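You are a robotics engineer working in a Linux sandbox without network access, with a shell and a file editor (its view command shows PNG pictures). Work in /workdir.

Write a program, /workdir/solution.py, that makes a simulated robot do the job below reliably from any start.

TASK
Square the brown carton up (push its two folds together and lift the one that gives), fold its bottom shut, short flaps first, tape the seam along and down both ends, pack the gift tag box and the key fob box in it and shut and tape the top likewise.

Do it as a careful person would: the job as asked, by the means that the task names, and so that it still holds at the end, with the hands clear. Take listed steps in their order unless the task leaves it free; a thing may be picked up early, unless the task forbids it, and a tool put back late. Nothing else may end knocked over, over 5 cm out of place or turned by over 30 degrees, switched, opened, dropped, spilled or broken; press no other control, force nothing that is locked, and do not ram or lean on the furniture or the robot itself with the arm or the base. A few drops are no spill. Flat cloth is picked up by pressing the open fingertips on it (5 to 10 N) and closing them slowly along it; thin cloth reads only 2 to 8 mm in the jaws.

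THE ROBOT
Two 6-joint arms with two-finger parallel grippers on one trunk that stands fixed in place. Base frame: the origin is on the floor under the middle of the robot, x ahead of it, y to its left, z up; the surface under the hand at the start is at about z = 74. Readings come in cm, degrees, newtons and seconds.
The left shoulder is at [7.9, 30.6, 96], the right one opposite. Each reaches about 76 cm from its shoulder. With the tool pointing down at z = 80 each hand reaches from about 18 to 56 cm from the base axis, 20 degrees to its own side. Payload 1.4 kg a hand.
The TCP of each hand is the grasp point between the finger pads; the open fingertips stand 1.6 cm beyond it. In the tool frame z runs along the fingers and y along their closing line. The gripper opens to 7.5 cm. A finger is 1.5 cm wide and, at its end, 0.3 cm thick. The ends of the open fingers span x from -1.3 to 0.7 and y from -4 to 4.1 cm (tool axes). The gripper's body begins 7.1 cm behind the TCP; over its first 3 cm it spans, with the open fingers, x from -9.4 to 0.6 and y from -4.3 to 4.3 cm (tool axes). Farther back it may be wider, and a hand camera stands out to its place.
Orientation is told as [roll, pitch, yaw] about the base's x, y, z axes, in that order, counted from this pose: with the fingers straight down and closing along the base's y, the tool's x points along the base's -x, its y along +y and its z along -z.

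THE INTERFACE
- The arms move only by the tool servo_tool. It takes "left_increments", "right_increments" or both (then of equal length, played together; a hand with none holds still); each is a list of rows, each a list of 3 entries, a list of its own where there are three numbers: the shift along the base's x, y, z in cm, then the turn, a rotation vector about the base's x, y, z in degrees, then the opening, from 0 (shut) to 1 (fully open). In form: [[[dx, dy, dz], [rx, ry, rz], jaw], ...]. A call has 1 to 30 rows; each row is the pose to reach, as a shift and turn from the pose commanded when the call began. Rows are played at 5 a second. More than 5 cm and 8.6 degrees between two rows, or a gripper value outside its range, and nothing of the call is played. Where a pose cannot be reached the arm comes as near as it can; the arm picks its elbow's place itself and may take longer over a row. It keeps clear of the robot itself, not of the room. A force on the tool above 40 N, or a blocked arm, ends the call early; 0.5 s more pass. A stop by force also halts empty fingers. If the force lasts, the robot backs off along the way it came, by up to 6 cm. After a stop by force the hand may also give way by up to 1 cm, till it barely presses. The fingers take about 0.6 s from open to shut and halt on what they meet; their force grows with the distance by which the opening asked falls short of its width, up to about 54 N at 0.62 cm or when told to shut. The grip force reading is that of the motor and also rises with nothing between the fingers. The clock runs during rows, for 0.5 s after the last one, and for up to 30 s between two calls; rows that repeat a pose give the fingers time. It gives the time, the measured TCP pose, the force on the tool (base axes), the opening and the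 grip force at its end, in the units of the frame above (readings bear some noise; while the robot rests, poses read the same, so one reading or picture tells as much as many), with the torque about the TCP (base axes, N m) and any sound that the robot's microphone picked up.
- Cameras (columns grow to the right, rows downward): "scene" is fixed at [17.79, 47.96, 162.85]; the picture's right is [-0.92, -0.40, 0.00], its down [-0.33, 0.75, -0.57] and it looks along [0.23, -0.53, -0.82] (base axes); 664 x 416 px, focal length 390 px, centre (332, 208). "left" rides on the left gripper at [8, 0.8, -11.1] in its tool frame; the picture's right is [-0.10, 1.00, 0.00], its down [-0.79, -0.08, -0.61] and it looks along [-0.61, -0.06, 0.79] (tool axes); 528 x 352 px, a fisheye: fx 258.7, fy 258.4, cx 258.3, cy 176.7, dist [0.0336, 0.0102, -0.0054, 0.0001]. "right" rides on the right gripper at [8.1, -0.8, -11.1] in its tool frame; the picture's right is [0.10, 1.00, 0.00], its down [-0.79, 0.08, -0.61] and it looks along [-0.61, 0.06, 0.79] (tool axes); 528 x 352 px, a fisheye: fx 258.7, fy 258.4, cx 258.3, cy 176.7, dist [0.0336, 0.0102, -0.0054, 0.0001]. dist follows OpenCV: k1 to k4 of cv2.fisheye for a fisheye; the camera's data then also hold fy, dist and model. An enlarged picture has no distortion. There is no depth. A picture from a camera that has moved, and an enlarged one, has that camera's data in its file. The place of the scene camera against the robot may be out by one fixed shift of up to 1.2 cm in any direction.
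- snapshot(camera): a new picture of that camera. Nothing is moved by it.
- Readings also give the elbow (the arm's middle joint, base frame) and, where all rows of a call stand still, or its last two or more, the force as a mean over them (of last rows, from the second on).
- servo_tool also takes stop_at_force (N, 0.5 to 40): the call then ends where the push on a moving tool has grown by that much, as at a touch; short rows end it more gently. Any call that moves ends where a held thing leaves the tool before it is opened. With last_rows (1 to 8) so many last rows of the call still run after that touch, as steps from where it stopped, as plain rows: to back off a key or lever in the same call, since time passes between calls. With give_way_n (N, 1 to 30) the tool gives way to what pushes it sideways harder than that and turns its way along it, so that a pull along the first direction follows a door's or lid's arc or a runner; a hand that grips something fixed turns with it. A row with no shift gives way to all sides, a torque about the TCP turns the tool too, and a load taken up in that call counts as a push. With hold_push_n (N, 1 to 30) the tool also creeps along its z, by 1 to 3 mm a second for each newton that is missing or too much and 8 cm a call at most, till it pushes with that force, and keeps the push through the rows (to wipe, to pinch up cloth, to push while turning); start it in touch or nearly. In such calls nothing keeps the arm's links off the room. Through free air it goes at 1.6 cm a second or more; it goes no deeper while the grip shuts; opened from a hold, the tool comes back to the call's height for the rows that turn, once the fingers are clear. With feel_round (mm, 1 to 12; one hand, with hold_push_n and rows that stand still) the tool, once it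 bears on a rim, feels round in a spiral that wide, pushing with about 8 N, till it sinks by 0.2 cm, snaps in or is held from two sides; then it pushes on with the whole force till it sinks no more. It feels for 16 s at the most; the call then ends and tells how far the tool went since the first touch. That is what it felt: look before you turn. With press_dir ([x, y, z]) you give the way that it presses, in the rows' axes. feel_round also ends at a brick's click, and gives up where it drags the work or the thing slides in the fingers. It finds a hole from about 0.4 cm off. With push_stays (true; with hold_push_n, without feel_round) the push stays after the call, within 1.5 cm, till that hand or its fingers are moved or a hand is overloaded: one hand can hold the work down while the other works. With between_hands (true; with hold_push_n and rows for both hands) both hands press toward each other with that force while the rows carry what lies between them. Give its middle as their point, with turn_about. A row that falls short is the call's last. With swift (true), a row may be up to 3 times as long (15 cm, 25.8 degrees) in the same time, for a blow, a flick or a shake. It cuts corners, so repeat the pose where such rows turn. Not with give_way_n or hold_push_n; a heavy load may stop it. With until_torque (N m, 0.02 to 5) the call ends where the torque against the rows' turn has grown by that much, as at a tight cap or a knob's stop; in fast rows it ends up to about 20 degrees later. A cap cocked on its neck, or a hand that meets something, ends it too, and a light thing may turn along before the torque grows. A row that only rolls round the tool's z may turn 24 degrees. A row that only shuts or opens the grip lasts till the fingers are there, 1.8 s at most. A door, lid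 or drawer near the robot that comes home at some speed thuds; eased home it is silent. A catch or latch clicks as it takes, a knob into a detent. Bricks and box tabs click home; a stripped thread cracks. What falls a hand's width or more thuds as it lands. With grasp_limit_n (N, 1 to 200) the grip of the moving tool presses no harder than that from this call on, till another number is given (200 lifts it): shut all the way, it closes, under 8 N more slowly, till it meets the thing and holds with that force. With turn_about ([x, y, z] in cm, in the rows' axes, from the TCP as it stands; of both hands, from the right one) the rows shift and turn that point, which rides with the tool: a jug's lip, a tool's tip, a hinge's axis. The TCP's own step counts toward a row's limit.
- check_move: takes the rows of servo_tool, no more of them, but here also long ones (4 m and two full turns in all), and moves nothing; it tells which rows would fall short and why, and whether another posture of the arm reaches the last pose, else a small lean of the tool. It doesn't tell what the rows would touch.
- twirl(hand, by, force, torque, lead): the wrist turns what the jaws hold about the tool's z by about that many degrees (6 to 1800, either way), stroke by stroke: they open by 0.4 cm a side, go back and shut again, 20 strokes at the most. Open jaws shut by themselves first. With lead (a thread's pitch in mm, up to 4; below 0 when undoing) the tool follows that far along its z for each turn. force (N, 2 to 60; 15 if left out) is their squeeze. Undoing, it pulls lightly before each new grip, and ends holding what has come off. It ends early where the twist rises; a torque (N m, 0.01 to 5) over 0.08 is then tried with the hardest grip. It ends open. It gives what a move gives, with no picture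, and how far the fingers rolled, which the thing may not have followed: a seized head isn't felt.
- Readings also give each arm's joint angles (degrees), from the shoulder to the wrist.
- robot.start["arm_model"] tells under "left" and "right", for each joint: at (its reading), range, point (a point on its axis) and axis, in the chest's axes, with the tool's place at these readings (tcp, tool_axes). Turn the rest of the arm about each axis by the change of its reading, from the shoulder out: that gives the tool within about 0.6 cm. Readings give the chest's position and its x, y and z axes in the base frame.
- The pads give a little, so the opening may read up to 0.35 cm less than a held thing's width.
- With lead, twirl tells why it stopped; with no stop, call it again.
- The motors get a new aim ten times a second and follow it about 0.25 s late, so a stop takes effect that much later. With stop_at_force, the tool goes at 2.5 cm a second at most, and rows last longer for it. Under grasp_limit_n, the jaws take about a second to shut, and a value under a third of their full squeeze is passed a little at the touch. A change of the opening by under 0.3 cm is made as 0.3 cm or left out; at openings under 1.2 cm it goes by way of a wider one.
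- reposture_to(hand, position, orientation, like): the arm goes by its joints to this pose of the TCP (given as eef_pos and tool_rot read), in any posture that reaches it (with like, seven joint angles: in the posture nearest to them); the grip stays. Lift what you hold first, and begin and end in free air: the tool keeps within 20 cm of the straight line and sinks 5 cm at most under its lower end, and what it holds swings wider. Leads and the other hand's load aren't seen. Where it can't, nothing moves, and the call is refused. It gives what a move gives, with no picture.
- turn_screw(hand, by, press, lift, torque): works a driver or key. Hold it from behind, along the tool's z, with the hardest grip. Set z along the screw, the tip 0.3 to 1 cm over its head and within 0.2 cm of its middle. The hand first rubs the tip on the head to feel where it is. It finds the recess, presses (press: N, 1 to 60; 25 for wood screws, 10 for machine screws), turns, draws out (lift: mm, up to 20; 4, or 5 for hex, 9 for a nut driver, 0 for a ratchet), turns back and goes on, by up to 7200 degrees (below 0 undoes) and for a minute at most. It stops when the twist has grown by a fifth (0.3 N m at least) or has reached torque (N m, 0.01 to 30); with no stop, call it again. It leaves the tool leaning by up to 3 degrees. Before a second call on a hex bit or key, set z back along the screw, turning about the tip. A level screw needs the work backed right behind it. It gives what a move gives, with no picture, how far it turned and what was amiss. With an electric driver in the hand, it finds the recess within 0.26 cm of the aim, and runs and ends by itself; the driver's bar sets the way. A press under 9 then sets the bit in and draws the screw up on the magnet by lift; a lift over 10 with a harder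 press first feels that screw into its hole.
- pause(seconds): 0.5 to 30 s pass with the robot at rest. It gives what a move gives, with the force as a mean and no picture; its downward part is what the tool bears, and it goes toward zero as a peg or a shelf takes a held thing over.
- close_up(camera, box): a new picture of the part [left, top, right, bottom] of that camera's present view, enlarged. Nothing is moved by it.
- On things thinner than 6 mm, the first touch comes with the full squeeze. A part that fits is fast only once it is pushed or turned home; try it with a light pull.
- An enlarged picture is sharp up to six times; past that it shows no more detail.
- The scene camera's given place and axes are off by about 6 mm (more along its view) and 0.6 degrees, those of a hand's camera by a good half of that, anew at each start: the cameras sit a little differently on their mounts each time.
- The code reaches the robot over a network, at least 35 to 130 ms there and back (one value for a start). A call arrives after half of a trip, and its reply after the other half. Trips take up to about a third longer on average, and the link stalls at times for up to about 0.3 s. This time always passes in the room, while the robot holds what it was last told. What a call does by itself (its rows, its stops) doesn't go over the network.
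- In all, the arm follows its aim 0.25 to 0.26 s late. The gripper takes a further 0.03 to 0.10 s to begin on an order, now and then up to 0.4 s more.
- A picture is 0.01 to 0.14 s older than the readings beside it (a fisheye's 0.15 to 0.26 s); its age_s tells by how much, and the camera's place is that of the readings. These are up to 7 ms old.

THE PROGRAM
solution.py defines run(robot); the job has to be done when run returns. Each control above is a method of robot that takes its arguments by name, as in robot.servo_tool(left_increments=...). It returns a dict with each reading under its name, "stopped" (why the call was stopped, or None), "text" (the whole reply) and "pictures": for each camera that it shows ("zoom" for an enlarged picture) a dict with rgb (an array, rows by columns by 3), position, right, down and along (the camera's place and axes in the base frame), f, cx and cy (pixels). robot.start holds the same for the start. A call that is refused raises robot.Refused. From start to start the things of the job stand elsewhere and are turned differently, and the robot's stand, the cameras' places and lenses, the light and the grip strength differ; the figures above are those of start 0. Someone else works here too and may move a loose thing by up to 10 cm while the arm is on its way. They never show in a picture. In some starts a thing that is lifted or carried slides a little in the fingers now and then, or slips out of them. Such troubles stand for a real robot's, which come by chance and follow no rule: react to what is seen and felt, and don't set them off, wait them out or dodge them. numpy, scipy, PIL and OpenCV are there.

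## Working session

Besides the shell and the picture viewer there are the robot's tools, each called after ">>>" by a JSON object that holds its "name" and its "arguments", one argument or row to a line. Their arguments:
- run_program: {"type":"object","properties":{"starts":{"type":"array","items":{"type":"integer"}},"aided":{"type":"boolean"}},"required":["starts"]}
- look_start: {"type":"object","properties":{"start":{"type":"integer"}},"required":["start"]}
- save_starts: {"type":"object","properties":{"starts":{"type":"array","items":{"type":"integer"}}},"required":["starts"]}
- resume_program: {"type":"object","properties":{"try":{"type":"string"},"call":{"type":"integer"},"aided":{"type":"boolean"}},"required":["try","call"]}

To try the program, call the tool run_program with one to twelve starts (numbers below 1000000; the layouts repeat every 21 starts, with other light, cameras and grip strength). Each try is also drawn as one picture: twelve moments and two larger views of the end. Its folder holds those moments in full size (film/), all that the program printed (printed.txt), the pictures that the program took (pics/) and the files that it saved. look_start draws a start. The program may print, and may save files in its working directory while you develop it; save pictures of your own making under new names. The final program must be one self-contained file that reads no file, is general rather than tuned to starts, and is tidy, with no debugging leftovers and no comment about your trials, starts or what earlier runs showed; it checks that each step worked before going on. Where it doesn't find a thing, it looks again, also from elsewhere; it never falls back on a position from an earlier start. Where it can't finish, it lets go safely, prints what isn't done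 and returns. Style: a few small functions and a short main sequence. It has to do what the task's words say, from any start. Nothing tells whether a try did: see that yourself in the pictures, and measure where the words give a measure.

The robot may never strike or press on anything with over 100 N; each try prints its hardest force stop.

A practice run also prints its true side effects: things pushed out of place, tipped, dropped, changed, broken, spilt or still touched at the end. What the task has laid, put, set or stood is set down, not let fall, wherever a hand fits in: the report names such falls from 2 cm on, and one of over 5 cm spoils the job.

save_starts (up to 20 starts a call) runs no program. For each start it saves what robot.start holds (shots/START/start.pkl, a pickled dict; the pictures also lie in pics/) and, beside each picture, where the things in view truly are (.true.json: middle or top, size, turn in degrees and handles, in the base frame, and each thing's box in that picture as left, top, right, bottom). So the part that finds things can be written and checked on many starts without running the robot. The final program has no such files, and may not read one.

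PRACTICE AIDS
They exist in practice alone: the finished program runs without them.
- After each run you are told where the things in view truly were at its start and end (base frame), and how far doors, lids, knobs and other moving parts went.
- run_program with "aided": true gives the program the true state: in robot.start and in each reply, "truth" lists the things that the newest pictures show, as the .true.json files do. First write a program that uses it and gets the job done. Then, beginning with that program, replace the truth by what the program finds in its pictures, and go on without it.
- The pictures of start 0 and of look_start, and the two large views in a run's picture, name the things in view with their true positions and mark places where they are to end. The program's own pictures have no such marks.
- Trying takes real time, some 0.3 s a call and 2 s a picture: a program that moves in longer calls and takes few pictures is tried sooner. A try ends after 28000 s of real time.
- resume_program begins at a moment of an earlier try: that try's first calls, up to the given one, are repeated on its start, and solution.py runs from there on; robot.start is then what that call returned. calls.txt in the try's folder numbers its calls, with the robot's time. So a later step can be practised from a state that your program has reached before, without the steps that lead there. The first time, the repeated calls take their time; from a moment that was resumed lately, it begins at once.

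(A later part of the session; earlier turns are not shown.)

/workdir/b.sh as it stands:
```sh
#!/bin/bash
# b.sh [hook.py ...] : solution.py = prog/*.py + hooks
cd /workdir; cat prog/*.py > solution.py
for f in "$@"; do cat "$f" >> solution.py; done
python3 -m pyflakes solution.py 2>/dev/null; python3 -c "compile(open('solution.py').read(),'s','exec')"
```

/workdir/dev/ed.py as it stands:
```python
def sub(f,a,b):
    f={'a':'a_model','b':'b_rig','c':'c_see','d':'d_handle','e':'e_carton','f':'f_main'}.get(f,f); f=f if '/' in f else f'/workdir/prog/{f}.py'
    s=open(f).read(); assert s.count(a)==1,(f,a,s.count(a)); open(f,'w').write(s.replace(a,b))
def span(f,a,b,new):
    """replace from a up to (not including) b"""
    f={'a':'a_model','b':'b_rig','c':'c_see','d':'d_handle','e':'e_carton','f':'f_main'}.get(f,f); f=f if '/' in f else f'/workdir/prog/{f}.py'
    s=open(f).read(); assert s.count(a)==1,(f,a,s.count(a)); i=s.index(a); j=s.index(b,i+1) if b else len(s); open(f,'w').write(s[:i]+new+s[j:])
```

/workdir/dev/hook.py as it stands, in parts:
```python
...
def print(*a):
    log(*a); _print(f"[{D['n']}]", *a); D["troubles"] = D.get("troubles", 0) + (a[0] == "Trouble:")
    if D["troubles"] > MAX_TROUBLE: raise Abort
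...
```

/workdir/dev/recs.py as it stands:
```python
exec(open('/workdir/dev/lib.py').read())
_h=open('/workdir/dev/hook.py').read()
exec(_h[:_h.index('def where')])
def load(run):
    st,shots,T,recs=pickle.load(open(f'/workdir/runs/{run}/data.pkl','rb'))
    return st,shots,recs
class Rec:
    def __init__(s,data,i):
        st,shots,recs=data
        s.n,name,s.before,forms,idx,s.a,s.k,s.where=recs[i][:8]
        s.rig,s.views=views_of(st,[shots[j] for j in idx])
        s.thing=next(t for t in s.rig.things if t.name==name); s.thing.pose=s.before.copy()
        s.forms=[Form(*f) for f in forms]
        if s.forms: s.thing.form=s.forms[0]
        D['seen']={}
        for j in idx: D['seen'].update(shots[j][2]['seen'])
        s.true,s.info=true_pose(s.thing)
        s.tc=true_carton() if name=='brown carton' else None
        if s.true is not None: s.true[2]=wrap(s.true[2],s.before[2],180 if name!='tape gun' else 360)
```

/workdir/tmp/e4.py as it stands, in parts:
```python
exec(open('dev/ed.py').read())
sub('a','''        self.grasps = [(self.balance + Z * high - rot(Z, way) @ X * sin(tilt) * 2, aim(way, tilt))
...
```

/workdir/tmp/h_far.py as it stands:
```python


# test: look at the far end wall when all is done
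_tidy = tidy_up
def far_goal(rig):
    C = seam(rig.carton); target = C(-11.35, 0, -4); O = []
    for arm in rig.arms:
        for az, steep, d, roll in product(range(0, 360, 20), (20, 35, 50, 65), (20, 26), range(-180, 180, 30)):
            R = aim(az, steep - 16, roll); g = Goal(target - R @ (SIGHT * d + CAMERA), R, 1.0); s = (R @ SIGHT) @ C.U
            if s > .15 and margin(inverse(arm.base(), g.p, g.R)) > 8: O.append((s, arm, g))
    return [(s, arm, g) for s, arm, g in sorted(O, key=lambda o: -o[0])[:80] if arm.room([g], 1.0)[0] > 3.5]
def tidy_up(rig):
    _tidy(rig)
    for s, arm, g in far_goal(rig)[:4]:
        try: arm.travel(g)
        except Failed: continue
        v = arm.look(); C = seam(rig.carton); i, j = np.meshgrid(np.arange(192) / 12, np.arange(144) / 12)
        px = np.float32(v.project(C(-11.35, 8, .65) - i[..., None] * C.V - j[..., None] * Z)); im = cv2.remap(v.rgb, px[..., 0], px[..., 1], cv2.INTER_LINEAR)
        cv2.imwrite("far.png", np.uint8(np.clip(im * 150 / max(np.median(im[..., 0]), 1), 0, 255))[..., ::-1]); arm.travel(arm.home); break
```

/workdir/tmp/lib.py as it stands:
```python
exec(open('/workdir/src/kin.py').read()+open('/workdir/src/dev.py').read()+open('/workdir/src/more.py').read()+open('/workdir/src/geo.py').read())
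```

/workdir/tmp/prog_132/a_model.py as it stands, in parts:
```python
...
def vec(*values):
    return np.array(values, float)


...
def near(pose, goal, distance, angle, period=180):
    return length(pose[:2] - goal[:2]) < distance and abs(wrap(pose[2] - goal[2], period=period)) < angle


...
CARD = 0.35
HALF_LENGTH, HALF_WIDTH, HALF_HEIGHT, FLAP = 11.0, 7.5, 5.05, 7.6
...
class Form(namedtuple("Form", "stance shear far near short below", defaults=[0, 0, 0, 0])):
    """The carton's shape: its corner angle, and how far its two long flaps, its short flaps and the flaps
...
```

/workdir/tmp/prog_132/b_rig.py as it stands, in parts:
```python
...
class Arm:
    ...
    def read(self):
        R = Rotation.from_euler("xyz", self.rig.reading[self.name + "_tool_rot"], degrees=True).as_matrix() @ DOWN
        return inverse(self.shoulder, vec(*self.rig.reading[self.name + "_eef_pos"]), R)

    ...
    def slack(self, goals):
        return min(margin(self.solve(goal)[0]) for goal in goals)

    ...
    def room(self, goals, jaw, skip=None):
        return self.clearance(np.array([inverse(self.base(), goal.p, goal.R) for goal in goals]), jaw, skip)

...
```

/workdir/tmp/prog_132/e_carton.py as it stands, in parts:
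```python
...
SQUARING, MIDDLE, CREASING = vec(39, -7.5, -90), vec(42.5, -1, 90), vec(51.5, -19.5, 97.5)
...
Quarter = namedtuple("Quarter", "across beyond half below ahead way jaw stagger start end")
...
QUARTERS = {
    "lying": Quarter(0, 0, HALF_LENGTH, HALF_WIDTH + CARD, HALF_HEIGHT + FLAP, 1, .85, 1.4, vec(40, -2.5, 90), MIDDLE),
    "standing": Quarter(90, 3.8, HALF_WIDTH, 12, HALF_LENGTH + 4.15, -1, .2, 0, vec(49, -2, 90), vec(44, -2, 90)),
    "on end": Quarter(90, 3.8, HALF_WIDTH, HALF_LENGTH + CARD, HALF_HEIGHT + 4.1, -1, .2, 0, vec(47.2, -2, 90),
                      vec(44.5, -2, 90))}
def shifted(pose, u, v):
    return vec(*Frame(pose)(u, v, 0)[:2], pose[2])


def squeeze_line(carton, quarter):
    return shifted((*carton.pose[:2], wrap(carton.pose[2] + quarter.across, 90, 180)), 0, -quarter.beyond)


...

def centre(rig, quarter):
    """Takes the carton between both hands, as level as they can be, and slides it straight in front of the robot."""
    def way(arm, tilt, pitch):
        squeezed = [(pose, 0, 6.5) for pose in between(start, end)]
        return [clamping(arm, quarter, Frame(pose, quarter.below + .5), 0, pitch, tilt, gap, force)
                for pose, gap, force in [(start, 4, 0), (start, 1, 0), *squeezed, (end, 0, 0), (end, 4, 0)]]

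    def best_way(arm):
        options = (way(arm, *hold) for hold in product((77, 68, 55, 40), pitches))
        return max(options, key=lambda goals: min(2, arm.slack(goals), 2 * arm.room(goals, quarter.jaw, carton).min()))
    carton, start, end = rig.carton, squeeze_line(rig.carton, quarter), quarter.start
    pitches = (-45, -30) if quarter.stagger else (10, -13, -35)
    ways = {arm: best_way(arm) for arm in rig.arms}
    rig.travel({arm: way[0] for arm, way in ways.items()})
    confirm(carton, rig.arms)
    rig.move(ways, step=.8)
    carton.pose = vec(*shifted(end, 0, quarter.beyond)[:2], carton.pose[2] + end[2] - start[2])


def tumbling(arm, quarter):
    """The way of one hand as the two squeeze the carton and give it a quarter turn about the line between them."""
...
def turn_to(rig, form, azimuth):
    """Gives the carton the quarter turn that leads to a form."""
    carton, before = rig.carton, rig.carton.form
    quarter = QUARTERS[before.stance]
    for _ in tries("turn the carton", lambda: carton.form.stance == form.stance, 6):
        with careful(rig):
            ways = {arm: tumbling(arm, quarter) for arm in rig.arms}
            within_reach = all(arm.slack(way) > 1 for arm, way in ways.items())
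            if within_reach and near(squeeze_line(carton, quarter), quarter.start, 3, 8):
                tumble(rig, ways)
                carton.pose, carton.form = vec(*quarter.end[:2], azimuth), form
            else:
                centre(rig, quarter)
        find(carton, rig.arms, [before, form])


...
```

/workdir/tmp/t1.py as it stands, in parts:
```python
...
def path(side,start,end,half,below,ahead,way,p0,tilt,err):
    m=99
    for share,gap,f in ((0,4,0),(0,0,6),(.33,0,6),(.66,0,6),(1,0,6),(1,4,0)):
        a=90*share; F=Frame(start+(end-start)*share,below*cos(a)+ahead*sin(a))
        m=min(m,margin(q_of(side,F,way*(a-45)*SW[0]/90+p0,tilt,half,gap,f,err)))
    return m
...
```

```bash
cd /workdir && cat > tmp/chk3.py <<'E'
exec(open('/workdir/dev/recs.py').read())
data=load('133_start110')
idx=[i for i,r in enumerate(data[2]) if r[7].startswith('find<turn_to')]
r=Rec(data,idx[0]); rig=r.rig
q=QUARTERS['lying']
for pose in ([41.1,-2.3,-84.4],[41.2,-2.3,-82.8],[41,-2.6,-85.7],[40,-2.5,-90],[41,-2.5,-90],[40,-2.5,-84],[42,-2.5,-90],[39,-2.5,-90],[40,-2.5,-96],[38.8,-4,-89],[38,-2.5,-90],[43,-2.5,-90]):
    rig.carton.pose=vec(*pose)
    ways={arm:tumbling(arm,q) for arm in rig.arms}
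    print(pose, squeeze_line(rig.carton,q), [round(arm.slack(w),2) for arm,w in ways.items()], near(squeeze_line(rig.carton,q),q.start,3,8))
E
python3 tmp/chk3.py; cat prog/b_rig.py
```

```text
[41.1, -2.3, -84.4] [41.1 -2.3 95.6] [np.float64(4.83), np.float64(-1.26)] True
[41.2, -2.3, -82.8] [41.2 -2.3 97.2] [np.float64(2.91), np.float64(-3.7)] True
[41, -2.6, -85.7] [41.  -2.6 94.3] [np.float64(7.04), np.float64(-0.02)] True
[40, -2.5, -90] [40.  -2.5 90. ] [np.float64(8.31), np.float64(4.41)] True
[41, -2.5, -90] [41.  -2.5 90. ] [np.float64(8.31), np.float64(4.46)] True
[40, -2.5, -84] [40.  -2.5 96. ] [np.float64(2.91), np.float64(-2.53)] True
[42, -2.5, -90] [42.  -2.5 90. ] [np.float64(8.51), np.float64(4.51)] True
[39, -2.5, -90] [39.  -2.5 90. ] [np.float64(8.11), np.float64(4.36)] True
[40, -2.5, -96] [40.  -2.5 84. ] [np.float64(9.16), np.float64(6.3)] True
[38.8, -4, -89] [38.8 -4.  91. ] [np.float64(7.04), np.float64(0.46)] True
[38, -2.5, -90] [38.  -2.5 90. ] [np.float64(8.03), np.float64(4.3)] True
[43, -2.5, -90] [43.  -2.5 90. ] [np.float64(8.72), np.float64(4.55)] False


# ---------------------------------------------------------------- moving

# A true tool pose; loads are the (point, force) pairs that act on the hand there.
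Goal = namedtuple("Goal", "p R jaw loads", defaults=[None, ()])


def fingertip(tip, R, jaw=0.0, push=NONE):
    return Goal(tip - R @ TIP, R, jaw, [(tip, -push)])


class Arm:
    """One arm: its calibration, what it was last told and what it holds."""

    def __init__(self, rig, name, side):
        self.rig, self.name, self.side = rig, name, side
        self.shoulder = vec(6, 30 * side, 96)
        self.home = Goal(vec(25, 22 * side, 111), aim(-45 * side, 40), 1.0)
        self.errors = np.zeros(15)  # joint zeros, tool shift, camera shift, camera turn
        self.order, self.give = self.read(), np.zeros(6)  # the commanded angles, and how far loads bend them
        self.jaw, self.held, self.grasp, self.casts, self.adrift = 1.0, None, None, [], False
        middle = vec(35, 25 * side, 90)
        self.drift = np.radians(levers(self.shoulder, inverse(self.shoulder, middle, DOWN), middle))
        camera, (p, R, _, _) = rig.reading["pictures"][name], forward(self.shoulder, self.order)
        self.mount = R.T @ (camera["position"] - p), R.T @ camera_axes(camera)

    @property
    def other(self):
        return self.rig.arms[self.side > 0]

    def base(self, errors=None):
        """The true shoulder: whatever the joint zeros, the readings are nearly right in the middle of the range."""
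        errors = self.errors if errors is None else errors
        return self.shoulder + errors[6:9] - errors[:6] @ self.drift

    def read(self):
        R = Rotation.from_euler("xyz", self.rig.reading[self.name + "_tool_rot"], degrees=True).as_matrix() @ DOWN
        return inverse(self.shoulder, vec(*self.rig.reading[self.name + "_eef_pos"]), R)

    def anchor(self):
        """A call that ended early leaves the commanded pose unknown; this sets it anew, once there is room."""
        p, R = forward(self.shoulder, self.order)[:2]
        angles = Rotation.from_matrix(R @ DOWN).as_euler("xyz", degrees=True)
        with suppress(self.rig.robot.Refused):
            self.rig.robot.reposture_to(hand=self.name, position=p.tolist(), orientation=angles.tolist(),
                                        like=list(self.rig.reading[self.name + "_joint angles"]))
            self.adrift = False

    def joints(self):
        return self.read() + self.errors[:6]

    def pose(self):
        return forward(self.base(), self.joints())[:2]

    def tip(self):
        p, R = self.pose()
        return p + R @ TIP

    def gap(self):
        return self.rig.reading[self.name + "_finger_gap"]

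    def push(self, point, loads=()):
        """The force that the hand puts out at a point, beyond bearing the known loads."""
        base, q = self.base(), self.joints()
        torque = (self.order - self.read()) * STIFFNESS + sum(levers(base, q, at) @ force for at, force in loads)
        return np.linalg.lstsq(levers(base, q, point) / FRICTION[:, None], torque / FRICTION, rcond=None)[0]

    def solve(self, goal):
        """The command for a goal, and how far the goal's loads bend the joints."""
        q = inverse(self.base(), goal.p, goal.R)
        give = sum((levers(self.base(), q, at) @ force for at, force in goal.loads), np.zeros(6)) / STIFFNESS
        return q - give - self.errors[:6], give

    def slack(self, goals):
        return min(margin(self.solve(goal)[0]) for goal in goals)

    def move(self, *goals, **pace):
        self.rig.move({self: goals}, **pace)

    def grip(self, jaw, force=200):
        self.rig.play({self: [(self.order, jaw)]}, 1, 1, rest=4, grasp_limit_n=force)

    def spheres(self, postures, jaw):
        """Centres and radii of spheres over the hand, what it holds and the links, for many postures."""
        p, R, chain, _ = forward(self.base(), postures)
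        load = self.held.form.solids if self.held else []
        points = np.vstack(hand_parts(jaw) + [(solid.surface() - self.grasp[0]) @ self.grasp[1] for solid in load])
        links = [chain[i] + (chain[i + 1] - chain[i]) * t for i, n in ((1, 3), (2, 6), (3, 2))
                 for t in np.linspace(0, 1, n + 1)[1:]]
        centres = np.concatenate([p[:, None] + points @ R.transpose(0, 2, 1), np.stack(links, 1)], 1)
        return centres, np.r_[np.zeros(len(points)), np.full(len(links), 3.5)]

    def clearance(self, postures, jaw, skip=None):
        """For each posture, the least distance to the room, the things, the other arm and the shoulder."""
        centres, radii = self.spheres(postures, jaw)
        things = [thing for thing in self.rig.things if thing not in (skip, self.held, self.other.held)]
        gaps = np.min([s.distance(centres) for s in ROOM + [s for thing in things for s in thing.solids()]], axis=0)
        points, sizes = self.other.spheres(self.other.joints()[None], self.other.jaw)
        apart = np.array([(cdist(row, points[0]) - sizes).min(1) for row in centres]) - 2.5
        own = np.where(radii, np.inf, length(centres - self.shoulder) - 5.5)
        return (np.min([gaps, apart, own], axis=0) - radii).min(1)

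    def room(self, goals, jaw, skip=None):
        return self.clearance(np.array([inverse(self.base(), goal.p, goal.R) for goal in goals]), jaw, skip)

    def route(self, corners, jaw):
        """Postures along a route in joint space, and by how much it keeps clear of everything."""
        legs = [np.linspace(a, b, int(np.abs(b - a).max() / 3) + 2)[1:] for a, b in zip(corners, corners[1:])]
        postures = np.vstack([corners[0], *legs])
        gaps = self.clearance(postures, jaw)
        gone = np.r_[0, np.cumsum(length(np.diff(forward(NONE, postures)[0], axis=0)))]
        need = np.minimum(2.5, np.minimum(gaps[0] + gone / 6, gaps[-1] + (gone[-1] - gone) / 6) - .4)
        return postures, (gaps - need).min()

    def detours(self, start, end):
        """Routes to try: straight, over the top, by way of home, then through random postures."""
        def raised(q, height):
            p, R, _, _ = forward(NONE, q)
            return np.clip(inverse(NONE, p + Z * height, R), LIMITS[:, 0] + 8, LIMITS[:, 1] - 8)
        yield [start, end]
        for height in (5, 10, 16):
            yield [start, raised((start + end) / 2, height), end]
            yield [start, raised(start, height), raised(end, height), end]
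        yield [start, raised(start, 5), inverse(self.shoulder, *self.home[:2]), raised(end, 5), end]
        chance = np.random.default_rng(0)
        for spread in np.linspace(6, 30, 150):
            yield [start, *(raised(q + chance.normal(0, spread, 6), 6) for q in (start, end)), end]

    def travel(self, goal):
        """Goes to a goal through free air, round whatever is in the way."""
        (order, give), zeros = self.solve(goal), self.errors[:6]
        check(margin(order) >= 0, f"the {self.name} arm can't reach {goal.p.round()}")
        jaw, best = self.jaw if goal.jaw is None else goal.jaw, (None, -np.inf)
        for corners in self.detours(self.order + self.give + zeros, order + give + zeros):
            best = max(best, self.route(corners, max(jaw, self.jaw)), key=lambda route: route[1])
            if best[1] >= 0:
                break
        check(best[1] > -1, f"the {self.name} arm has no free way to {goal.p.round()}")
        postures = best[0] - np.linspace(self.give, give, len(best[0])) - zeros
        self.give = give
        self.rig.play({self: [(q, jaw) for q in spaced(postures)]}, step=4.8, turn=8.4)

    def look(self):
        self.rig.call("pause", seconds=.5)
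        return View(self, self.rig.robot.snapshot(camera=self.name)["pictures"][self.name])


class Rig:
    """The two arms and what is known of the things around them."""

    def __init__(self, robot):
        self.robot, self.reading, self.heard = robot, robot.start, []
        self.carton = Thing("brown carton", "brown", FLAT, (48, -22, -85))
        self.tags = Box("gift tag box", "green", (12.5, 5.2, 7.5), (50, 10, 0))
        self.fobs = Box("key fob box", "red", (11, 5, 6), (50, 10, 0))
        self.gun = Gun("tape gun", "blue", UPRIGHT, (43, -53, 0))
        self.gun_home = self.gun.pose
        self.things = [self.carton, self.tags, self.fobs, self.gun]
        self.arms = self.left, self.right = Arm(self, "left", 1), Arm(self, "right", -1)

    def call(self, control, **options):
        try:
            self.reading = getattr(self.robot, control)(**options)
        except self.robot.Refused as refusal:
            self.reading = {**self.reading, "text": "", "stopped": str(refusal)}
        lines = self.reading["text"].splitlines()
        self.heard += [sound for line in lines if line.startswith("heard:") for sound in line[6:].strip().split(", ")]
        trouble = self.reading["stopped"] or next((line for line in lines if "out of reach" in line), None)
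        for arm in self.arms if trouble else ():
            arm.order, arm.give, arm.adrift = arm.read(), np.zeros(6), True
        check(not trouble, trouble)

    def play(self, orders, step, turn, rest=0, **options):
        """Leads the arms together through lists of (joint command, jaw), on straight lines."""
        for arm in orders:
            if arm.adrift:
                arm.anchor()
        rows = {arm: [] for arm in orders}
        start = last = {arm: forward(arm.shoulder, arm.order)[:2] for arm in orders}
        for stage in zip(*orders.values()):
            ends = {arm: forward(arm.shoulder, q)[:2] for arm, (q, _) in zip(orders, stage)}
            legs = {arm: (p - last[arm][0], to_rotvec(R @ last[arm][1].T)) for arm, (p, R) in ends.items()}
            count = int(max(max(length(d) / step, length(w) / turn) for d, w in legs.values())) + 1
            for arm, (_, jaw) in zip(orders, stage):
                arm.jaw = arm.jaw if jaw is None else jaw
                (p, R), (d, w), shares = last[arm], legs[arm], np.arange(1, count + 1) / count
                rows[arm] += [(p + d * t, from_rotvec(w * t) @ R, float(arm.jaw)) for t in shares]
            last = ends
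        rows = {arm: way + way[-1:] * rest for arm, way in rows.items()}
        while any(rows.values()):
            count = min(min(30, within_half_turn(start[arm][1], way)) for arm, way in rows.items())
            for arm, way in rows.items():
                (p0, R0), rows[arm], start[arm] = start[arm], way[count:], way[count - 1][:2]
                options[arm.name + "_increments"] = [[(p - p0).tolist(), to_rotvec(R @ R0.T).tolist(), jaw]
                                                     for p, R, jaw in way[:count]]
                arm.order = inverse(arm.shoulder, *start[arm])
            self.call("servo_tool", **options)

    def move(self, ways, step=1.0, turn=6.0, rest=0):
        """Moves one arm, or both together, through lists of goals."""
        for arm, goals in ways.items():
            check(arm.slack(goals) >= 0, f"the {arm.name} arm can't reach all of the way to {goals[-1].p.round()}")
        for arm, goals in ways.items():
            arm.give = arm.solve(goals[-1])[1]
        self.play({arm: [(arm.solve(goal)[0], goal.jaw) for goal in goals] for arm, goals in ways.items()},
                  step, turn, rest)

    def travel(self, goals):
        """Takes the arms to their goals one after the other; one that is in the way makes room."""
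        arms = sorted(goals, key=lambda arm: -arm.room([goals[arm]], 1.0)[0])
        if arms[0].room([goals[arms[0]]], 1.0)[0] < 1.5:
            arms[0].other.travel(arms[0].other.home)
        for arm in arms:
            arm.travel(goals[arm])

    def both(self, goal, *stages, **pace):
        """Moves both arms through goal(arm, *stage) for each stage."""
        self.move({arm: [goal(arm, *stage) for stage in stages] for arm in self.arms}, **pace)


def within_half_turn(R0, rows):
    return next((i for i, row in enumerate(rows) if np.trace(row[1] @ R0.T) < -.9), len(rows))


def spaced(postures):
    """The same route with one posture for each row that the servo plays."""
    p, R, _, _ = forward(NONE, postures)
    turns = length(to_rotvec(R[1:] @ R[:-1].transpose(0, 2, 1)))
    rows = np.r_[0, np.cumsum(np.maximum(length(np.diff(p, axis=0)) / 3.5, turns / 7.5) + 1e-6)]
    marks = np.linspace(0, rows[-1], int(rows[-1]) + 2)[1:]
    return np.column_stack([np.interp(marks, rows, q) for q in postures.T])
```

```bash
cd /workdir && grep -H "find<turn_to\|centre l" runs/13[013]_start*/log.txt | grep -v "ly" | head -0; for d in runs/12[6-9]_start* runs/13[013]_start*; do [ -f $d/log.txt ] || continue; echo -n "$(basename $d): "; grep "centre l" $d/log.txt | sed 's/.*carton *\[/[/; s/  */ /g; s/\[ /[/; s/ tilt0//' | tr '\n' '|' | cut -c1-230; echo; done
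```

```text
126_start38: 
127_start33: 
127_start38: [375 676s] centre l miss[-0.3 -0.1 -0.3] r miss[-0. 0.2 0.3] [45.2 -1.6 -0.2] z86.6 th87 FB90 BB90 LB95|

127_start42: [375 692s] centre l miss[-0.1 -0. -0.2] r miss[0.1 0.1 0.3] [45. -2. -0.1] z86.6 th87 FB90 BB90 LB95|

127_start43: [342 620s] centre l miss[0. 0. -0.2] r miss[-0.1 0.2 0.1] [45. -1.8 -0.3] z86.6 th87 FB90 BB90 LB96|

127_start44: [313 591s] centre l miss[0. -0. -0.2] r miss[-0.1 0.1 0.2] [45.5 -2.1 -1. ] z86.6 th87 FB90 BB90 LB95|

127_start45: [326 624s] centre l miss[0. 0. -0.2] r miss[-0.1 0.2 0.1] [45.3 -2. -0.3] z86.6 th87 FB90 BB90 LB96|

127_start46: [363 694s] centre l miss[-0.1 -0. -0.2] r miss[0.1 0.2 0.2] [45.2 -2.1 -0.3] z86.6 th87 FB90 BB90 LB95|

127_start47: [326 606s] centre l miss[0. 0. -0.3] r miss[-0.1 0. 0.1] [45.2 -2. -0.4] z86.6 th87 FB90 RB95 BB90 LB95|

128_start48: 
128_start49: [324 605s] centre l miss[-0.1 -0. -0.3] r miss[-0. 0.1 0.3] [44.9 -1.9 -0. ] z86.6 th87 FB90 BB90 LB95|

128_start50: [355 676s] centre l miss[0. 0.1 -0.1] r miss[-0.1 0.1 0.2] [45.5 -2.1 -1. ] z86.6 th87 FB90 RB96 BB90 LB95|

128_start51: [321 592s] centre l miss[-0. -0. -0.2] r miss[-0. 0.1 0.2] [45.2 -1.9 -0.4] z86.6 th88 FB90 RB95 BB90 LB95|

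128_start52: [348 662s] centre l miss[-0.3 0. -0.4] r miss[-0.2 0. 0.2] [45.1 -1.8 -0.8] z86.6 th87 FB90 BB90 LB96|

128_start53: [327 608s] centre l miss[0. -0.1 -0.3] r miss[-0. 0.2 0.1] [45.1 -2.1 -0.2] z86.6 th87 FB90 BB90 LB95|

128_start54: [361 672s] centre l miss[-0. -0.2 -0.4] r miss[-0.1 0. 0.2] [45.6 -1.5 -0.4] z86.6 th87 FB90 BB90 LB95|

128_start56: [328 603s] centre l miss[0.1 -0. -0.2] r miss[-0.1 0.1 0.2] [45.6 -2. -0.8] z86.6 th87 FB90 BB90 LB95|

128_start57: 
128_start58: [314 602s] centre l miss[-0. 0. -0.4] r miss[-0. 0.2 0.1] [45.1 -2.1 -0.5] z86.6 th87 FB90 BB90 LB95|

128_start59: [341 624s] centre l miss[-0.2 0. -0.4] r miss[-0. 0.1 0.3] [45.4 -1.7 -0.4] z86.6 th87 FB90 RB95 BB90 LB95|

128_start60: [323 600s] centre l miss[-0.1 -0.1 -0.4] r miss[-0.1 0.1 0.1] [44.9 -1.8 -0.2] z86.6 th87 FB90 RB96 BB90 LB96|

129_start52: 
129_start58: 
129_start59: 
130_start33: [330 647s] centre l miss[-0.1 -0.1 -0. ] r miss[0.1 0.1 0.2] [45.6 -1.9 -0.6] z86.6 th87 FB90 BB90 LB95|

130_start48: [325 606s] centre l miss[-0.1 -0. -0.3] r miss[-0.1 0.1 0.2] [45.4 -1.8 -0.4] z86.6 th87 FB90 BB90 LB95|

130_start52: [336 648s] centre l miss[-0.1 -0. -0.4] r miss[-0.1 0.1 0.1] [45.2 -1.9 -0.4] z86.6 th87 FB90 BB90 LB96|

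130_start54: [327 610s] centre l miss[-0.1 -0.2 -0.5] r miss[-0. 0. 0.2] [45.7 -1.8 -0.3] z86.6 th87 FB90 BB90 LB95|

130_start57: [324 605s] centre l miss[-0.2 0. -0.5] r miss[0.1 0.1 0.2] [45.2 -2. -0.2] z86.6 th87 FB90 RB95 BB90 LB96|

130_start61: [360 677s] centre l miss[0. -0. -0.2] r miss[-0.1 0.2 0.1] [45.5 -1.7 0.2] z86.6 th87 FB90 RB96 BB90 LB96|

130_start63: [222 380s] centre l miss[-0.2 -0.2 -0.3] r miss[-0.1 -0. -0.1] [41.2 -2.2 -85. ] z81.7 th81 |[359 661s] centre l miss[-0. -0.1 -0.2] r miss[0.1 0.1 0.2] [45.4 -2.1 -0.5] z86.6 th87 FB90 BB90 LB95|

131_start1: 
131_start11: 
131_start16: 
131_start4: 
131_start5: 
131_start9: 
133_start110: [204 364s] centre l miss[-0. -0.1 -0.1] r miss[-0.2 0. -0.1] [41.3 -2. -83.5] z81.8 th81 |[217 390s] centre l miss[-0.1 -0.1 -0.1] r miss[-0.1 -0. -0.2] [41.4 -2.1 -84. ] z81.8 th81 |[230 416s] centre l miss[-0.1 -0.1 -0.2] r miss

133_start111: [324 613s] centre l miss[0. -0. -0.2] r miss[0. 0.2 0.2] [45.3 -1.7 -0.5] z86.6 th87 FB90 BB90 LB95|

133_start112: [359 657s] centre l miss[-0.1 -0.1 -0.4] r miss[-0. 0.1 0.2] [44.8 -1.8 -0.2] z86.6 th87 FB90 BB90 LB95|

133_start113: [383 709s] centre l miss[-0.1 -0.1 -0.2] r miss[-0. 0.1 0.2] [45.1 -2. -0.6] z86.6 th87 FB90 BB90 LB95|

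133_start114: [357 664s] centre l miss[-0. -0.2 -0.2] r miss[-0.1 0.1 0.3] [44.9 -1.7 -0.2] z86.6 th87 FB90 RB95 BB90 LB95|

133_start115: [321 590s] centre l miss[0. -0.1 -0.1] r miss[0.1 0.1 0.1] [45.1 -2. -0.4] z86.6 th87 FB90 BB90 LB95|

133_start116: [326 644s] centre l miss[-0.1 -0.1 -0.2] r miss[-0.1 0.1 0.2] [45.3 -2. -0.5] z86.6 th87 FB90 BB90 LB96|

133_start118: [446 818s] centre l miss[0.1 -0.2 -0.2] r miss[-0.1 0.1 0.1] [44.9 -1.7 -0.1] z86.6 th88 FB90 RB95 BB90 LB95|
```

```bash
cd /workdir && cat > tmp/chk3.py <<'E'
exec(open('/workdir/dev/recs.py').read())
import glob,os
runs=[os.path.basename(d) for d in sorted(glob.glob('runs/13[013]_start*')) if os.path.exists(d+'/data.pkl')]
out={}
for run in runs:
    data=load(run)
    idx=[i for i,r in enumerate(data[2]) if r[7].startswith('find<turn_to')]
    if not idx: continue
    r=Rec(data,idx[0]); rig=r.rig
    for name,q in QUARTERS.items():
        for dy in (-1.5,0,1.5):
          for dyaw in (-9,-6,-3,0,3,6):
            line=q.start+vec(0,dy,dyaw)
            rig.carton.pose=vec(*shifted(line,0,q.beyond)[:2],line[2]-q.across)
            out.setdefault((name,dy,dyaw),[]).append([arm.slack(tumbling(arm,q)) for arm in rig.arms])
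for k,v in out.items():
    v=np.array(v); print(k,'min L/R',v.min(0).round(1),'median',np.median(v,0).round(1))
E
time python3 tmp/chk3.py
```

```text
real	0m0.585s
user	0m0.740s
sys	0m0.036s
```

```bash
cd /workdir && sed -i "s#glob.glob('runs/13#glob.glob('/workdir/runs/13#" tmp/chk3.py && ls runs/133_start111 && time python3 tmp/chk3.py; grep -h "find<square_up" runs/12[78]_start*/log.txt runs/13[03]_start*/log.txt | sed 's/  */ /g; s/\[ /[/g' | cut -c1-150
```

```text
calls.txt
data.pkl
far.png
film
film.png
log.txt
pics
printed.txt
solution.py
states.pkl
('lying', -1.5, -9) min L/R [5.8 3.1] median [8.1 4.5]
('lying', -1.5, -6) min L/R [5.9 6.1] median [7.9 7.8]
('lying', -1.5, -3) min L/R [5.5 4.3] median [7.5 7.3]
('lying', -1.5, 0) min L/R [5.2 2.1] median [7.1 4.7]
('lying', -1.5, 3) min L/R [ 3.3 -2.8] median [5.  1.7]
('lying', -1.5, 6) min L/R [ -2.  -32.1] median [ 1. -8.]
('lying', 0, -9) min L/R [4.2 0.1] median [6.3 1.5]
('lying', 0, -6) min L/R [6.  5.5] median [8.1 6.5]
('lying', 0, -3) min L/R [5.7 6.1] median [7.7 7.9]
('lying', 0, 0) min L/R [5.4 4.2] median [7.3 6.8]
('lying', 0, 3) min L/R [5.1 2.1] median [6.2 4.6]
('lying', 0, 6) min L/R [ 0.4 -2.9] median [2.5 1.2]
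('lying', 1.5, -9) min L/R [ 3.1 -1.8] median [ 5.2 -0.9]
('lying', 1.5, -6) min L/R [4.6 2.8] median [6.8 3.8]
('lying', 1.5, -3) min L/R [5.9 6.1] median [7.9 7.8]
('lying', 1.5, 0) min L/R [5.5 6.2] median [7.5 7.9]
('lying', 1.5, 3) min L/R [5.2 3.9] median [6.9 6.3]
('lying', 1.5, 6) min L/R [2.8 1.7] median [3.7 4.4]
('standing', -1.5, -9) min L/R [5.7 8.2] median [ 7.7 11. ]
('standing', -1.5, -6) min L/R [5.6 6.6] median [7.8 9.2]
('standing', -1.5, -3) min L/R [6.3 5.9] median [8.6 8.1]
('standing', -1.5, 0) min L/R [7.8 5.6] median [9.9 7.7]
('standing', -1.5, 3) min L/R [9.3 6.1] median [11.6  7.8]
('standing', -1.5, 6) min L/R [11.8  1.3] median [14.   2.9]
('standing', 0, -9) min L/R [4.8 9.6] median [ 6.6 12.1]
('standing', 0, -6) min L/R [5.6 7.6] median [ 7.6 10.3]
('standing', 0, -3) min L/R [5.8 6.2] median [8.1 8.7]
('standing', 0, 0) min L/R [6.8 5.8] median [9.  7.9]
('standing', 0, 3) min L/R [8.4 5.7] median [10.7  7.6]
('standing', 0, 6) min L/R [10.3  5.1] median [12.4  7. ]
('standing', 1.5, -9) min L/R [ 1.4 10.5] median [ 3.4 13.6]
('standing', 1.5, -6) min L/R [5.9 8.8] median [ 7.7 11.3]
('standing', 1.5, -3) min L/R [5.6 7. ] median [7.7 9.6]
('standing', 1.5, 0) min L/R [6.1 6. ] median [8.4 8.4]
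('standing', 1.5, 3) min L/R [7.4 5.6] median [9.5 7.7]
('standing', 1.5, 6) min L/R [8.8 5.9] median [11.1  7.7]
('on end', -1.5, -9) min L/R [3.3 6.7] median [4.6 9.5]
('on end', -1.5, -6) min L/R [4.9 5.8] median [7. 8.]
('on end', -1.5, -3) min L/R [5.3 5.2] median [7.2 7.3]
('on end', -1.5, 0) min L/R [6.2 5.3] median [8.2 7.2]
('on end', -1.5, 3) min L/R [7.8 5.9] median [10.1  7.6]
('on end', -1.5, 6) min L/R [ 9.6 -1. ] median [11.9  0.6]
('on end', 0, -9) min L/R [1.8 8. ] median [ 3.  10.5]
('on end', 0, -6) min L/R [5.1 6.2] median [7.1 9. ]
('on end', 0, -3) min L/R [4.9 5.5] median [7.1 7.7]
('on end', 0, 0) min L/R [5.6 5.1] median [7.6 7.2]
('on end', 0, 3) min L/R [6.6 5.5] median [8.7 7.4]
('on end', 0, 6) min L/R [8.7 2.3] median [10.8  4.4]
('on end', 1.5, -9) min L/R [-1.3  9.5] median [-0. 12.]
('on end', 1.5, -6) min L/R [5.3 7.3] median [ 6.2 10.1]
('on end', 1.5, -3) min L/R [4.9 5.9] median [7.  8.5]
('on end', 1.5, 0) min L/R [5.1 5.3] median [7.1 7.4]
('on end', 1.5, 3) min L/R [6.1 5.1] median [8.1 7.1]
('on end', 1.5, 6) min L/R [7.2 5.8] median [9.4 7.5]
[199 347s] find<square_up #17 257/0.85 d2.2 ly66,0,0,0 carton [39.4 -4.4 -90.6] err [-0.2 -0.3 0.1] z81.2 tilt0 th65 
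[211 338s] find<square_up #20 275/0.87 d2.2 ly66,0,0,0 carton [39.5 -3.9 -90.2] err [-0.1 -0.4 -0.5] z81.2 tilt0 th65 
[208 354s] find<square_up #18 213/0.68 d1.1 ly89,0,0,0 carton [38.6 -1.6 -91.7] err [0.1 0. -1.7] z81.9 tilt0 th90 
[212 347s] find<square_up #19 307/0.94 d2.1 ly66,0,0,0 carton [38.5 -4.3 -89.8] err [0.1 -0.3 -1. ] z81.1 tilt0 th65 
[184 314s] find<square_up #15 229/0.72 d2.5 ly65,0,0,0 carton [39.8 -4.5 -88.9] err [-0.1 -0.1 -0.7] z81.2 tilt0 th65 
[197 338s] find<square_up #16 258/0.84 d2.1 ly65,0,0,0 carton [39.6 -4. -91. ] err [-0.1 -0.1 -0.3] z81.1 tilt0 th65 
[234 409s] find<square_up #22 219/0.70 d2.1 ly66,0,0,0 carton [38.9 -4.7 -92.8] err [0. 0.1 -1.8] z81.2 tilt0 th66 
[197 328s] find<square_up #16 255/0.80 d2.2 ly65,0,0,0 carton [38.9 -4.2 -89.9] err [-0. -0.1 -0.5] z81.1 tilt0 th64 
[209 346s] find<square_up #19 251/0.77 d2.3 ly66,0,0,0 carton [39.1 -4.5 -91.2] err [-0. -0.5 -1.1] z81.2 tilt0 th65 
[195 329s] find<square_up #16 297/0.94 d2.4 ly65,0,0,0 carton [39.1 -4.2 -91.3] err [0.1 -0.5 -0.8] z81.1 tilt0 th64 
[225 395s] find<square_up #23 238/0.74 d2.4 ly65,0,0,0 carton [38.7 -4. -90.2] err [-0.2 -0.2 -0.2] z81.1 tilt0 th64 
[192 314s] find<square_up #15 260/0.83 d2.3 ly66,0,0,0 carton [39.6 -4. -93.4] err [-0. -0.3 -0.5] z81.2 tilt0 th65 
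[193 337s] find<square_up #15 256/0.80 d2.0 ly65,0,0,0 carton [38.7 -4.2 -92.1] err [0.2 -0.3 0.3] z81.1 tilt0 th64 
[198 335s] find<square_up #16 301/0.93 d2.3 ly66,0,0,0 carton [39. -4.6 -92.2] err [0.1 -0.1 -0.7] z81.1 tilt0 th64 
[197 329s] find<square_up #17 258/0.80 d2.2 ly66,0,0,0 carton [39.5 -4.6 -89.4] err [-0.1 -0.3 -0.2] z81.2 tilt0 th65 
[199 323s] find<square_up #17 242/0.75 d2.1 ly64,0,0,0 carton [38.8 -3.8 -91.9] err [-0.2 -0.1 -0. ] z81.1 tilt0 th64 
[196 329s] find<square_up #16 232/0.76 d2.4 ly65,0,0,0 carton [38.6 -3.8 -91.8] err [-0. -0.2 -0.4] z81.2 tilt0 th65 
[184 315s] find<square_up #14 270/0.86 d2.1 ly65,0,0,0 carton [38.5 -4.4 -92.2] err [0.1 0. -0.7] z81.1 tilt0 th64 
[212 346s] find<square_up #20 276/0.85 d2.2 ly66,0,0,0 carton [39.6 -4.2 -91.4] err [-0.2 -0.4 -0.6] z81.2 tilt0 th65 
[193 317s] find<square_up #15 255/0.81 d2.0 ly66,0,0,0 carton [39.1 -4.2 -91.7] err [0.3 -0.3 -0.9] z81.2 tilt0 th65 
[200 356s] find<square_up #17 209/0.66 d0.9 ly92,0,0,0 carton [39.5 -1.1 -91.3] err [-0.2 -0.2 0.5] z81.9 tilt0 th90 
[196 328s] find<square_up #16 244/0.77 d2.3 ly66,0,0,0 carton [39. -4.4 -90.2] err [0. -0.5 -0.5] z81.2 tilt0 th65 
[193 336s] find<square_up #15 246/0.80 d2.2 ly66,0,0,0 carton [39.1 -4.5 -90.8] err [0.1 -0.1 0.5] z81.2 tilt0 th65 
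[198 330s] find<square_up #17 259/0.81 d2.4 ly66,0,0,0 carton [39.5 -4.4 -91.9] err [-0. -0.5 -0.6] z81.2 tilt0 th65 
[195 327s] find<square_up #16 228/0.73 d2.3 ly65,0,0,0 carton [38.7 -3.7 -90.4] err [-0.1 -0.3 -0.7] z81.2 tilt0 th65 
[196 328s] find<square_up #16 246/0.80 d2.2 ly66,0,0,0 carton [38.8 -4.4 -90.4] err [-0.2 -0.5 -0.7] z81.2 tilt0 th66 
[215 360s] find<square_up #18 224/0.70 d2.4 ly67,0,0,0 carton [38. -4.8 -90.5] err [-0.1 -0.1 -0.8] z81.2 tilt0 th66 
[197 343s] find<square_up #16 256/0.81 d2.1 ly65,0,0,0 carton [38.8 -4. -89. ] err [-0.1 -0.1 -0.9] z81.1 tilt0 th64 
[195 330s] find<square_up #16 242/0.79 d2.2 ly65,0,0,0 carton [39.3 -4.4 -90.7] err [-0.1 -0.4 -0.2] z81.1 tilt0 th64 
[195 320s] find<square_up #16 238/0.74 d1.1 ly90,0,0,0 carton [39.3 -0.9 -92.5] err [0.1 -0.3 -2.2] z81.9 tilt0 th89 
[254 430s] find<square_up #27 172/0.57 d1.7 ly90,0,0,0 carton [38.9 0.2 -95.3] err [0.3 0.5 -2.9] z81.9 tilt0 th90 
[193 323s] find<square_up #15 269/0.84 d2.1 ly65,0,0,0 carton [39.5 -3.9 -91.4] err [-0. -0.2 -0.2] z81.1 tilt0 th65 
[192 315s] find<square_up #15 229/0.77 d1.2 ly88,0,0,0 carton [39.1 -1.2 -89.7] err [0.1 -0.2 0.8] z81.9 tilt0 th89 
[197 356s] find<square_up #16 181/0.57 d0.4 ly84,0,0,0 carton [38.9 -2.3 -92.2] err [-0. -0.6 -1.7] z81.9 tilt0 th90 
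[196 319s] find<square_up #16 248/0.81 d2.3 ly66,0,0,0 carton [38.5 -4.3 -90.3] err [-0. -0.3 -0.5] z81.2 tilt0 th65 
real	3m5.715s
user	3m1.948s
sys	0m1.011s
```

```bash
cd /workdir && cat > tmp/e1.py <<'E'
exec(open('dev/ed.py').read())
sub('e','''    "lying": Quarter(0, 0, HALF_LENGTH, HALF_WIDTH + CARD, HALF_HEIGHT + FLAP, 1, .85, 1.4, vec(40, -2.5, 90), MIDDLE),''',
'''    "lying": Quarter(0, 0, HALF_LENGTH, HALF_WIDTH + CARD, HALF_HEIGHT + FLAP, 1, .85, 1.4, vec(40, -2.5, 86), MIDDLE),''')
sub('e','''def centre(rig, quarter):
    """Takes the carton between both hands, as level as they can be, and slides it straight in front of the robot."""''',
'''def centre(rig, quarter, end):
    """Takes the carton between both hands, as level as they can be, and slides it till the line has that pose."""''')
sub('e','''    carton, start, end = rig.carton, squeeze_line(rig.carton, quarter), quarter.start
''','''    carton, start = rig.carton, squeeze_line(rig.carton, quarter)
''')
sub('e','''    """Gives the carton the quarter turn that leads to a form."""
    carton, before = rig.carton, rig.carton.form
    quarter = QUARTERS[before.stance]
''','''    """Gives the carton the quarter turn that leads to a form; centring it again makes up for the last miss."""
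    carton, before = rig.carton, rig.carton.form
    quarter, most = QUARTERS[before.stance], vec(1, 1, 4)
    aimed = squeeze_line(carton, quarter)
''')
sub('e','''            ways = {arm: tumbling(arm, quarter) for arm in rig.arms}
            within_reach = all(arm.slack(way) > 1 for arm, way in ways.items())
            if within_reach and near(squeeze_line(carton, quarter), quarter.start, 3, 8):
''','''            line, ways = squeeze_line(carton, quarter), {arm: tumbling(arm, quarter) for arm in rig.arms}
            if near(line, quarter.start, 3, 8) and all(arm.slack(way) > 1 for arm, way in ways.items()):
''')
sub('e','''                centre(rig, quarter)
        find''','''                aimed = quarter.start + np.clip(aimed - line, -most, most)
                centre(rig, quarter, aimed)
        find''')
E
python3 tmp/e1.py && grep -n "centre(rig" prog/*.py dev/hook.py; ./b.sh; cat > tmp/chk4.py <<'E'
exec(open('/workdir/dev/recs.py').read())
for run in ('133_start110','130_start63','133_start113'):
    data=load(run)
    idx=[i for i,r in enumerate(data[2]) if r[7].startswith('find<square_up')]
    r=Rec(data,idx[-1]); rig=r.rig; rig.things=[rig.carton]; rig.carton.form=Form('lying',65)
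    q=QUARTERS['lying']
    def fake_travel(g): pass
    def fake_move(ways,**k): print('   ',[(round(float(a.slack(w)),1), round(float(a.room(w,q.jaw,rig.carton).min()),1)) for a,w in ways.items()],end='')
    rig.travel=fake_travel; rig.move=fake_move; globals()['confirm']=lambda *a,**k:0
    for pose in ([38.8,-4,-89],[39.5,-4.8,-87],[38,1,-96]):
        for end in ([40,-2.5,90],[40,-2.5,86],[39,-3.5,82],[41,-1.5,82],[39,-1.5,90]):
            rig.carton.pose=vec(*pose); centre(rig,q,vec(*end))
        print()
E
python3 tmp/chk4.py; cat prog/d_handle.py
```

```text
prog/e_carton.py:107:def centre(rig, quarter, end):
prog/e_carton.py:158:                centre(rig, quarter, aimed)
    [(9.7, 3.0), (14.7, 5.2)]    [(9.7, 3.0), (14.6, 5.2)]    [(17.7, 4.7), (7.4, 5.0)]    [(8.9, 4.7), (11.4, 5.2)]    [(9.7, 3.0), (14.7, 5.2)]
    [(5.3, 3.0), (7.7, 5.2)]    [(5.3, 3.0), (7.7, 5.2)]    [(14.5, 4.7), (7.4, 5.0)]    [(8.9, 4.7), (7.7, 5.2)]    [(5.3, 3.0), (7.7, 5.2)]
    [(17.7, 6.6), (5.8, 3.3)]    [(20.1, 6.6), (6.7, 3.3)]    [(20.1, 6.6), (6.7, 3.3)]    [(20.1, 6.6), (6.7, 3.3)]    [(15.3, 6.6), (6.7, 3.3)]
    [(8.2, 3.0), (14.1, 5.2)]    [(7.6, 3.0), (10.9, 5.2)]    [(16.0, 4.7), (3.8, 4.9)]    [(8.9, 4.7), (8.0, 5.2)]    [(8.2, 3.0), (13.2, 5.2)]
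    [(3.5, 3.0), (13.0, 5.2)]    [(3.5, 3.0), (10.9, 5.2)]    [(12.4, 4.7), (3.8, 4.9)]    [(8.9, 4.7), (8.0, 5.2)]    [(3.5, 3.0), (13.0, 5.2)]
    [(17.7, 6.6), (11.5, 2.9)]    [(20.1, 6.6), (14.3, 2.9)]    [(20.1, 6.6), (14.3, 2.9)]    [(20.1, 6.6), (14.3, 2.9)]    [(15.3, 6.6), (14.3, 2.9)]
    [(9.9, 3.0), (14.8, 5.2)]    [(7.1, 3.0), (11.7, 5.2)]    [(15.8, 4.7), (4.6, 4.9)]    [(8.5, 4.7), (8.7, 5.2)]    [(8.5, 3.0), (13.9, 5.2)]
    [(8.7, 3.0), (12.1, 5.2)]    [(7.1, 3.0), (11.7, 5.2)]    [(15.8, 4.7), (4.6, 4.9)]    [(8.5, 4.7), (8.7, 5.2)]    [(8.5, 3.0), (12.1, 5.2)]
    [(19.4, 6.6), (10.5, 2.9)]    [(20.3, 6.6), (15.1, 2.9)]    [(20.3, 6.6), (15.1, 2.9)]    [(20.3, 6.6), (15.1, 2.9)]    [(17.0, 6.6), (15.1, 2.9)]


# ---------------------------------------------------------------- handling things

def tries(what, done, count=4):
    """Counts attempts until the thing is done."""
    for attempt in range(count):
        if done():
            return
        yield attempt
    check(done(), f"it didn't work to {what}")


@contextmanager
def careful(rig):
    """Whatever goes wrong within, the hands end free, so that they can look and try again."""
    try:
        yield
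    except Failed as trouble:
        print("Trouble:", trouble)
        let_go(rig)


def let_go(rig):
    """Takes the force off, lays back what is still held and draws the hands away."""
    for arm in rig.arms[::-1]:
        for _ in range(3):
            if arm.held and abs(arm.gap() - arm.held.width) > .8:
                frame = held_frame(arm)
                arm.held.pose, arm.held = vec(*frame.origin[:2], bearing(frame.axes[:, 0])), None
            with suppress(Failed):
                (lay_back if arm.held else back_off)(arm)
                break


def back_off(arm, distance=5):
    p, R = arm.pose()
    jaw = max(arm.jaw, min(1, (arm.gap() + 1.5) / OPENING))
    ways = [[Goal(p, R, jaw), Goal(p + way * distance, R, jaw)] for way in (-R @ Z, unit(Z - R @ Z), Z, NONE)]
    arm.move(*max(ways, key=lambda goals: min(arm.slack(goals), 1) + min(arm.room(goals, jaw)[1], 1)), step=1.5)


def grasping(grasp, frame, jaw=None):
    return Goal(frame(*grasp[0]), frame.axes @ grasp[1], jaw)


def holding(thing, grasp, frame, *loads):
    return grasping(grasp, frame)._replace(loads=[(frame(*thing.balance), -Z * thing.weight), *loads])


def held_frame(arm):
    (p, R), (place, axes), frame = arm.pose(), arm.grasp, Frame(NONE)
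    frame.axes = R @ axes.T
    frame.origin = p - frame.axes @ place
    return frame


def take(arm, thing, grasp, skew=0):
    """Grips the thing; fingers that come down askew turn it by that much."""
    arm.travel(grasping(grasp, Frame(thing.pose + Z * skew, 8), 1.0))
    thing.pose = confirm(thing, [arm]) + Z * skew
    arm.move(*(grasping(grasp, Frame(thing.pose, lift), thing.jaw) for lift in (7, 0)))
    arm.grip(0, thing.squeeze)
    check(abs(arm.gap() - thing.width) < .6, f"the {thing.name} isn't in the fingers")
    arm.held, arm.grasp = thing, grasp


def put_down(arm, pose):
    thing, grasp = arm.held, arm.grasp
    arm.move(*(holding(thing, grasp, Frame(pose, lift)) for lift in (.5, 0)), grasping(grasp, Frame(pose)), step=.6)
    arm.held, thing.pose = None, vec(*pose)
    arm.grip((thing.width + 1.5) / OPENING)
    arm.move(grasping(grasp, Frame(pose, 8)), step=2)


def lay_back(arm):
    arm.travel(holding(arm.held, arm.grasp, Frame(arm.held.pose, 10)))
    put_down(arm, arm.held.pose)


def carry(arm, end):
    """Carries the held thing just over the table, round other things, or else over them."""
    start = arm.held.pose
    vias = sorted(product(range(38, 62, 4), range(-58, 33, 5), (start[2], end[2])),
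                  key=lambda via: length(via[:2] - start[:2]) + length(via[:2] - end[:2]))
    for lift, *corners in [(1.8, start, end), *((1.8, start, via, end) for via in vias[:50]), (10, start, end)]:
        goals = [holding(arm.held, arm.grasp, Frame(pose, lift))
                 for leg in zip(corners, corners[1:]) for pose in between(*leg)]
        room = arm.room(goals, arm.held.width / OPENING)
        if room.min() > min(room[0], room[-1], 1.2) - .3 and arm.slack(goals) > 0:
            return arm.move(*goals, step=1.5)
    raise Failed(f"there is no way for the {arm.held.name}")


def slide(rig, thing, goal, spots, height=1.2, tilt=16, force=6):
    """Presses on a thing of that height, with each arm at its spot along it, and drags it to the goal."""
    def press(arm, pose, lift=0, push=NONE):
        heading = bearing(Frame(start)(spots[arm], 0, 0) - arm.shoulder) + pose[2] - start[2]
        return fingertip(Frame(pose, height + lift)(spots[arm], 0, 0), aim(heading, tilt), .7, push * force)

    def drag(arm):
        pull = unit(press(arm, goal).p - press(arm, start).p) * .37
        return [press(arm, start), press(arm, start, 0, -Z),
                *(press(arm, pose, 0, pull - Z) for pose in between(start, goal)),
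                press(arm, goal, 0, -Z), press(arm, goal), press(arm, goal, 4)]
    start = thing.pose
    rig.travel({arm: press(arm, start, 7) for arm in spots})
    confirm(thing, spots)
    rig.move({arm: drag(arm) for arm in spots})
    thing.pose = goal


def room_for(rig, thing, place):
    points = np.vstack([solid.surface() for solid in thing.solids(place)])
    return min(solid.distance(points).min() for other in rig.things if other is not thing for solid in other.solids())


def plan_shift(rig, thing, arms, places):
    """The first free place that an arm can take the thing to, with that arm, its best grasp and skew."""
    def ease(option):
        arm, grasp, skew, end = option
        goals = [grasping(grasp, Frame(pose, lift)) for pose in (thing.pose + Z * skew, end) for lift in (0, 4, 8)]
        slack = arm.slack(goals) / 15
        return slack if slack < .1 else min(slack, arm.room(goals, thing.jaw, thing).min() / .7, 1 - abs(skew) / 30)
    for place in places:
        ends = [vec(*place) + Z * turn for turn in range(-720, 721, thing.period)
                if abs(place[2] + turn - thing.pose[2]) <= 180]
        if room_for(rig, thing, place) > .8:
            best = max(product(arms, thing.grasps, thing.skews, ends), key=ease)
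            if ease(best) > .2:
                return best
    return None


def relocate(rig, thing, arms, places, stopovers=(), tolerance=2.0):
    """Moves a box or the gun to one of the places, if need be by way of a stopover."""
    def arrived():
        return any(near(thing.pose, place, tolerance, 10, thing.period) for place in places)
    for _ in tries(f"move the {thing.name}", arrived, 5):
        rig.travel({arm: arm.home for arm in rig.arms})
        plan = plan_shift(rig, thing, arms, [*places, *stopovers])
        check(plan, f"no hand can move the {thing.name}")
        arm, grasp, skew, end = plan
        with careful(rig):
            take(arm, thing, grasp, skew)
            carry(arm, end)
            put_down(arm, end)
            if recognise(thing, [arm.look()]):
                continue
        find(thing, [arm], spans=(16, 16, 100))
```

```bash
cd /workdir && ./b.sh dev/hook.py tmp/h_far.py
```

```text
(no output)
```

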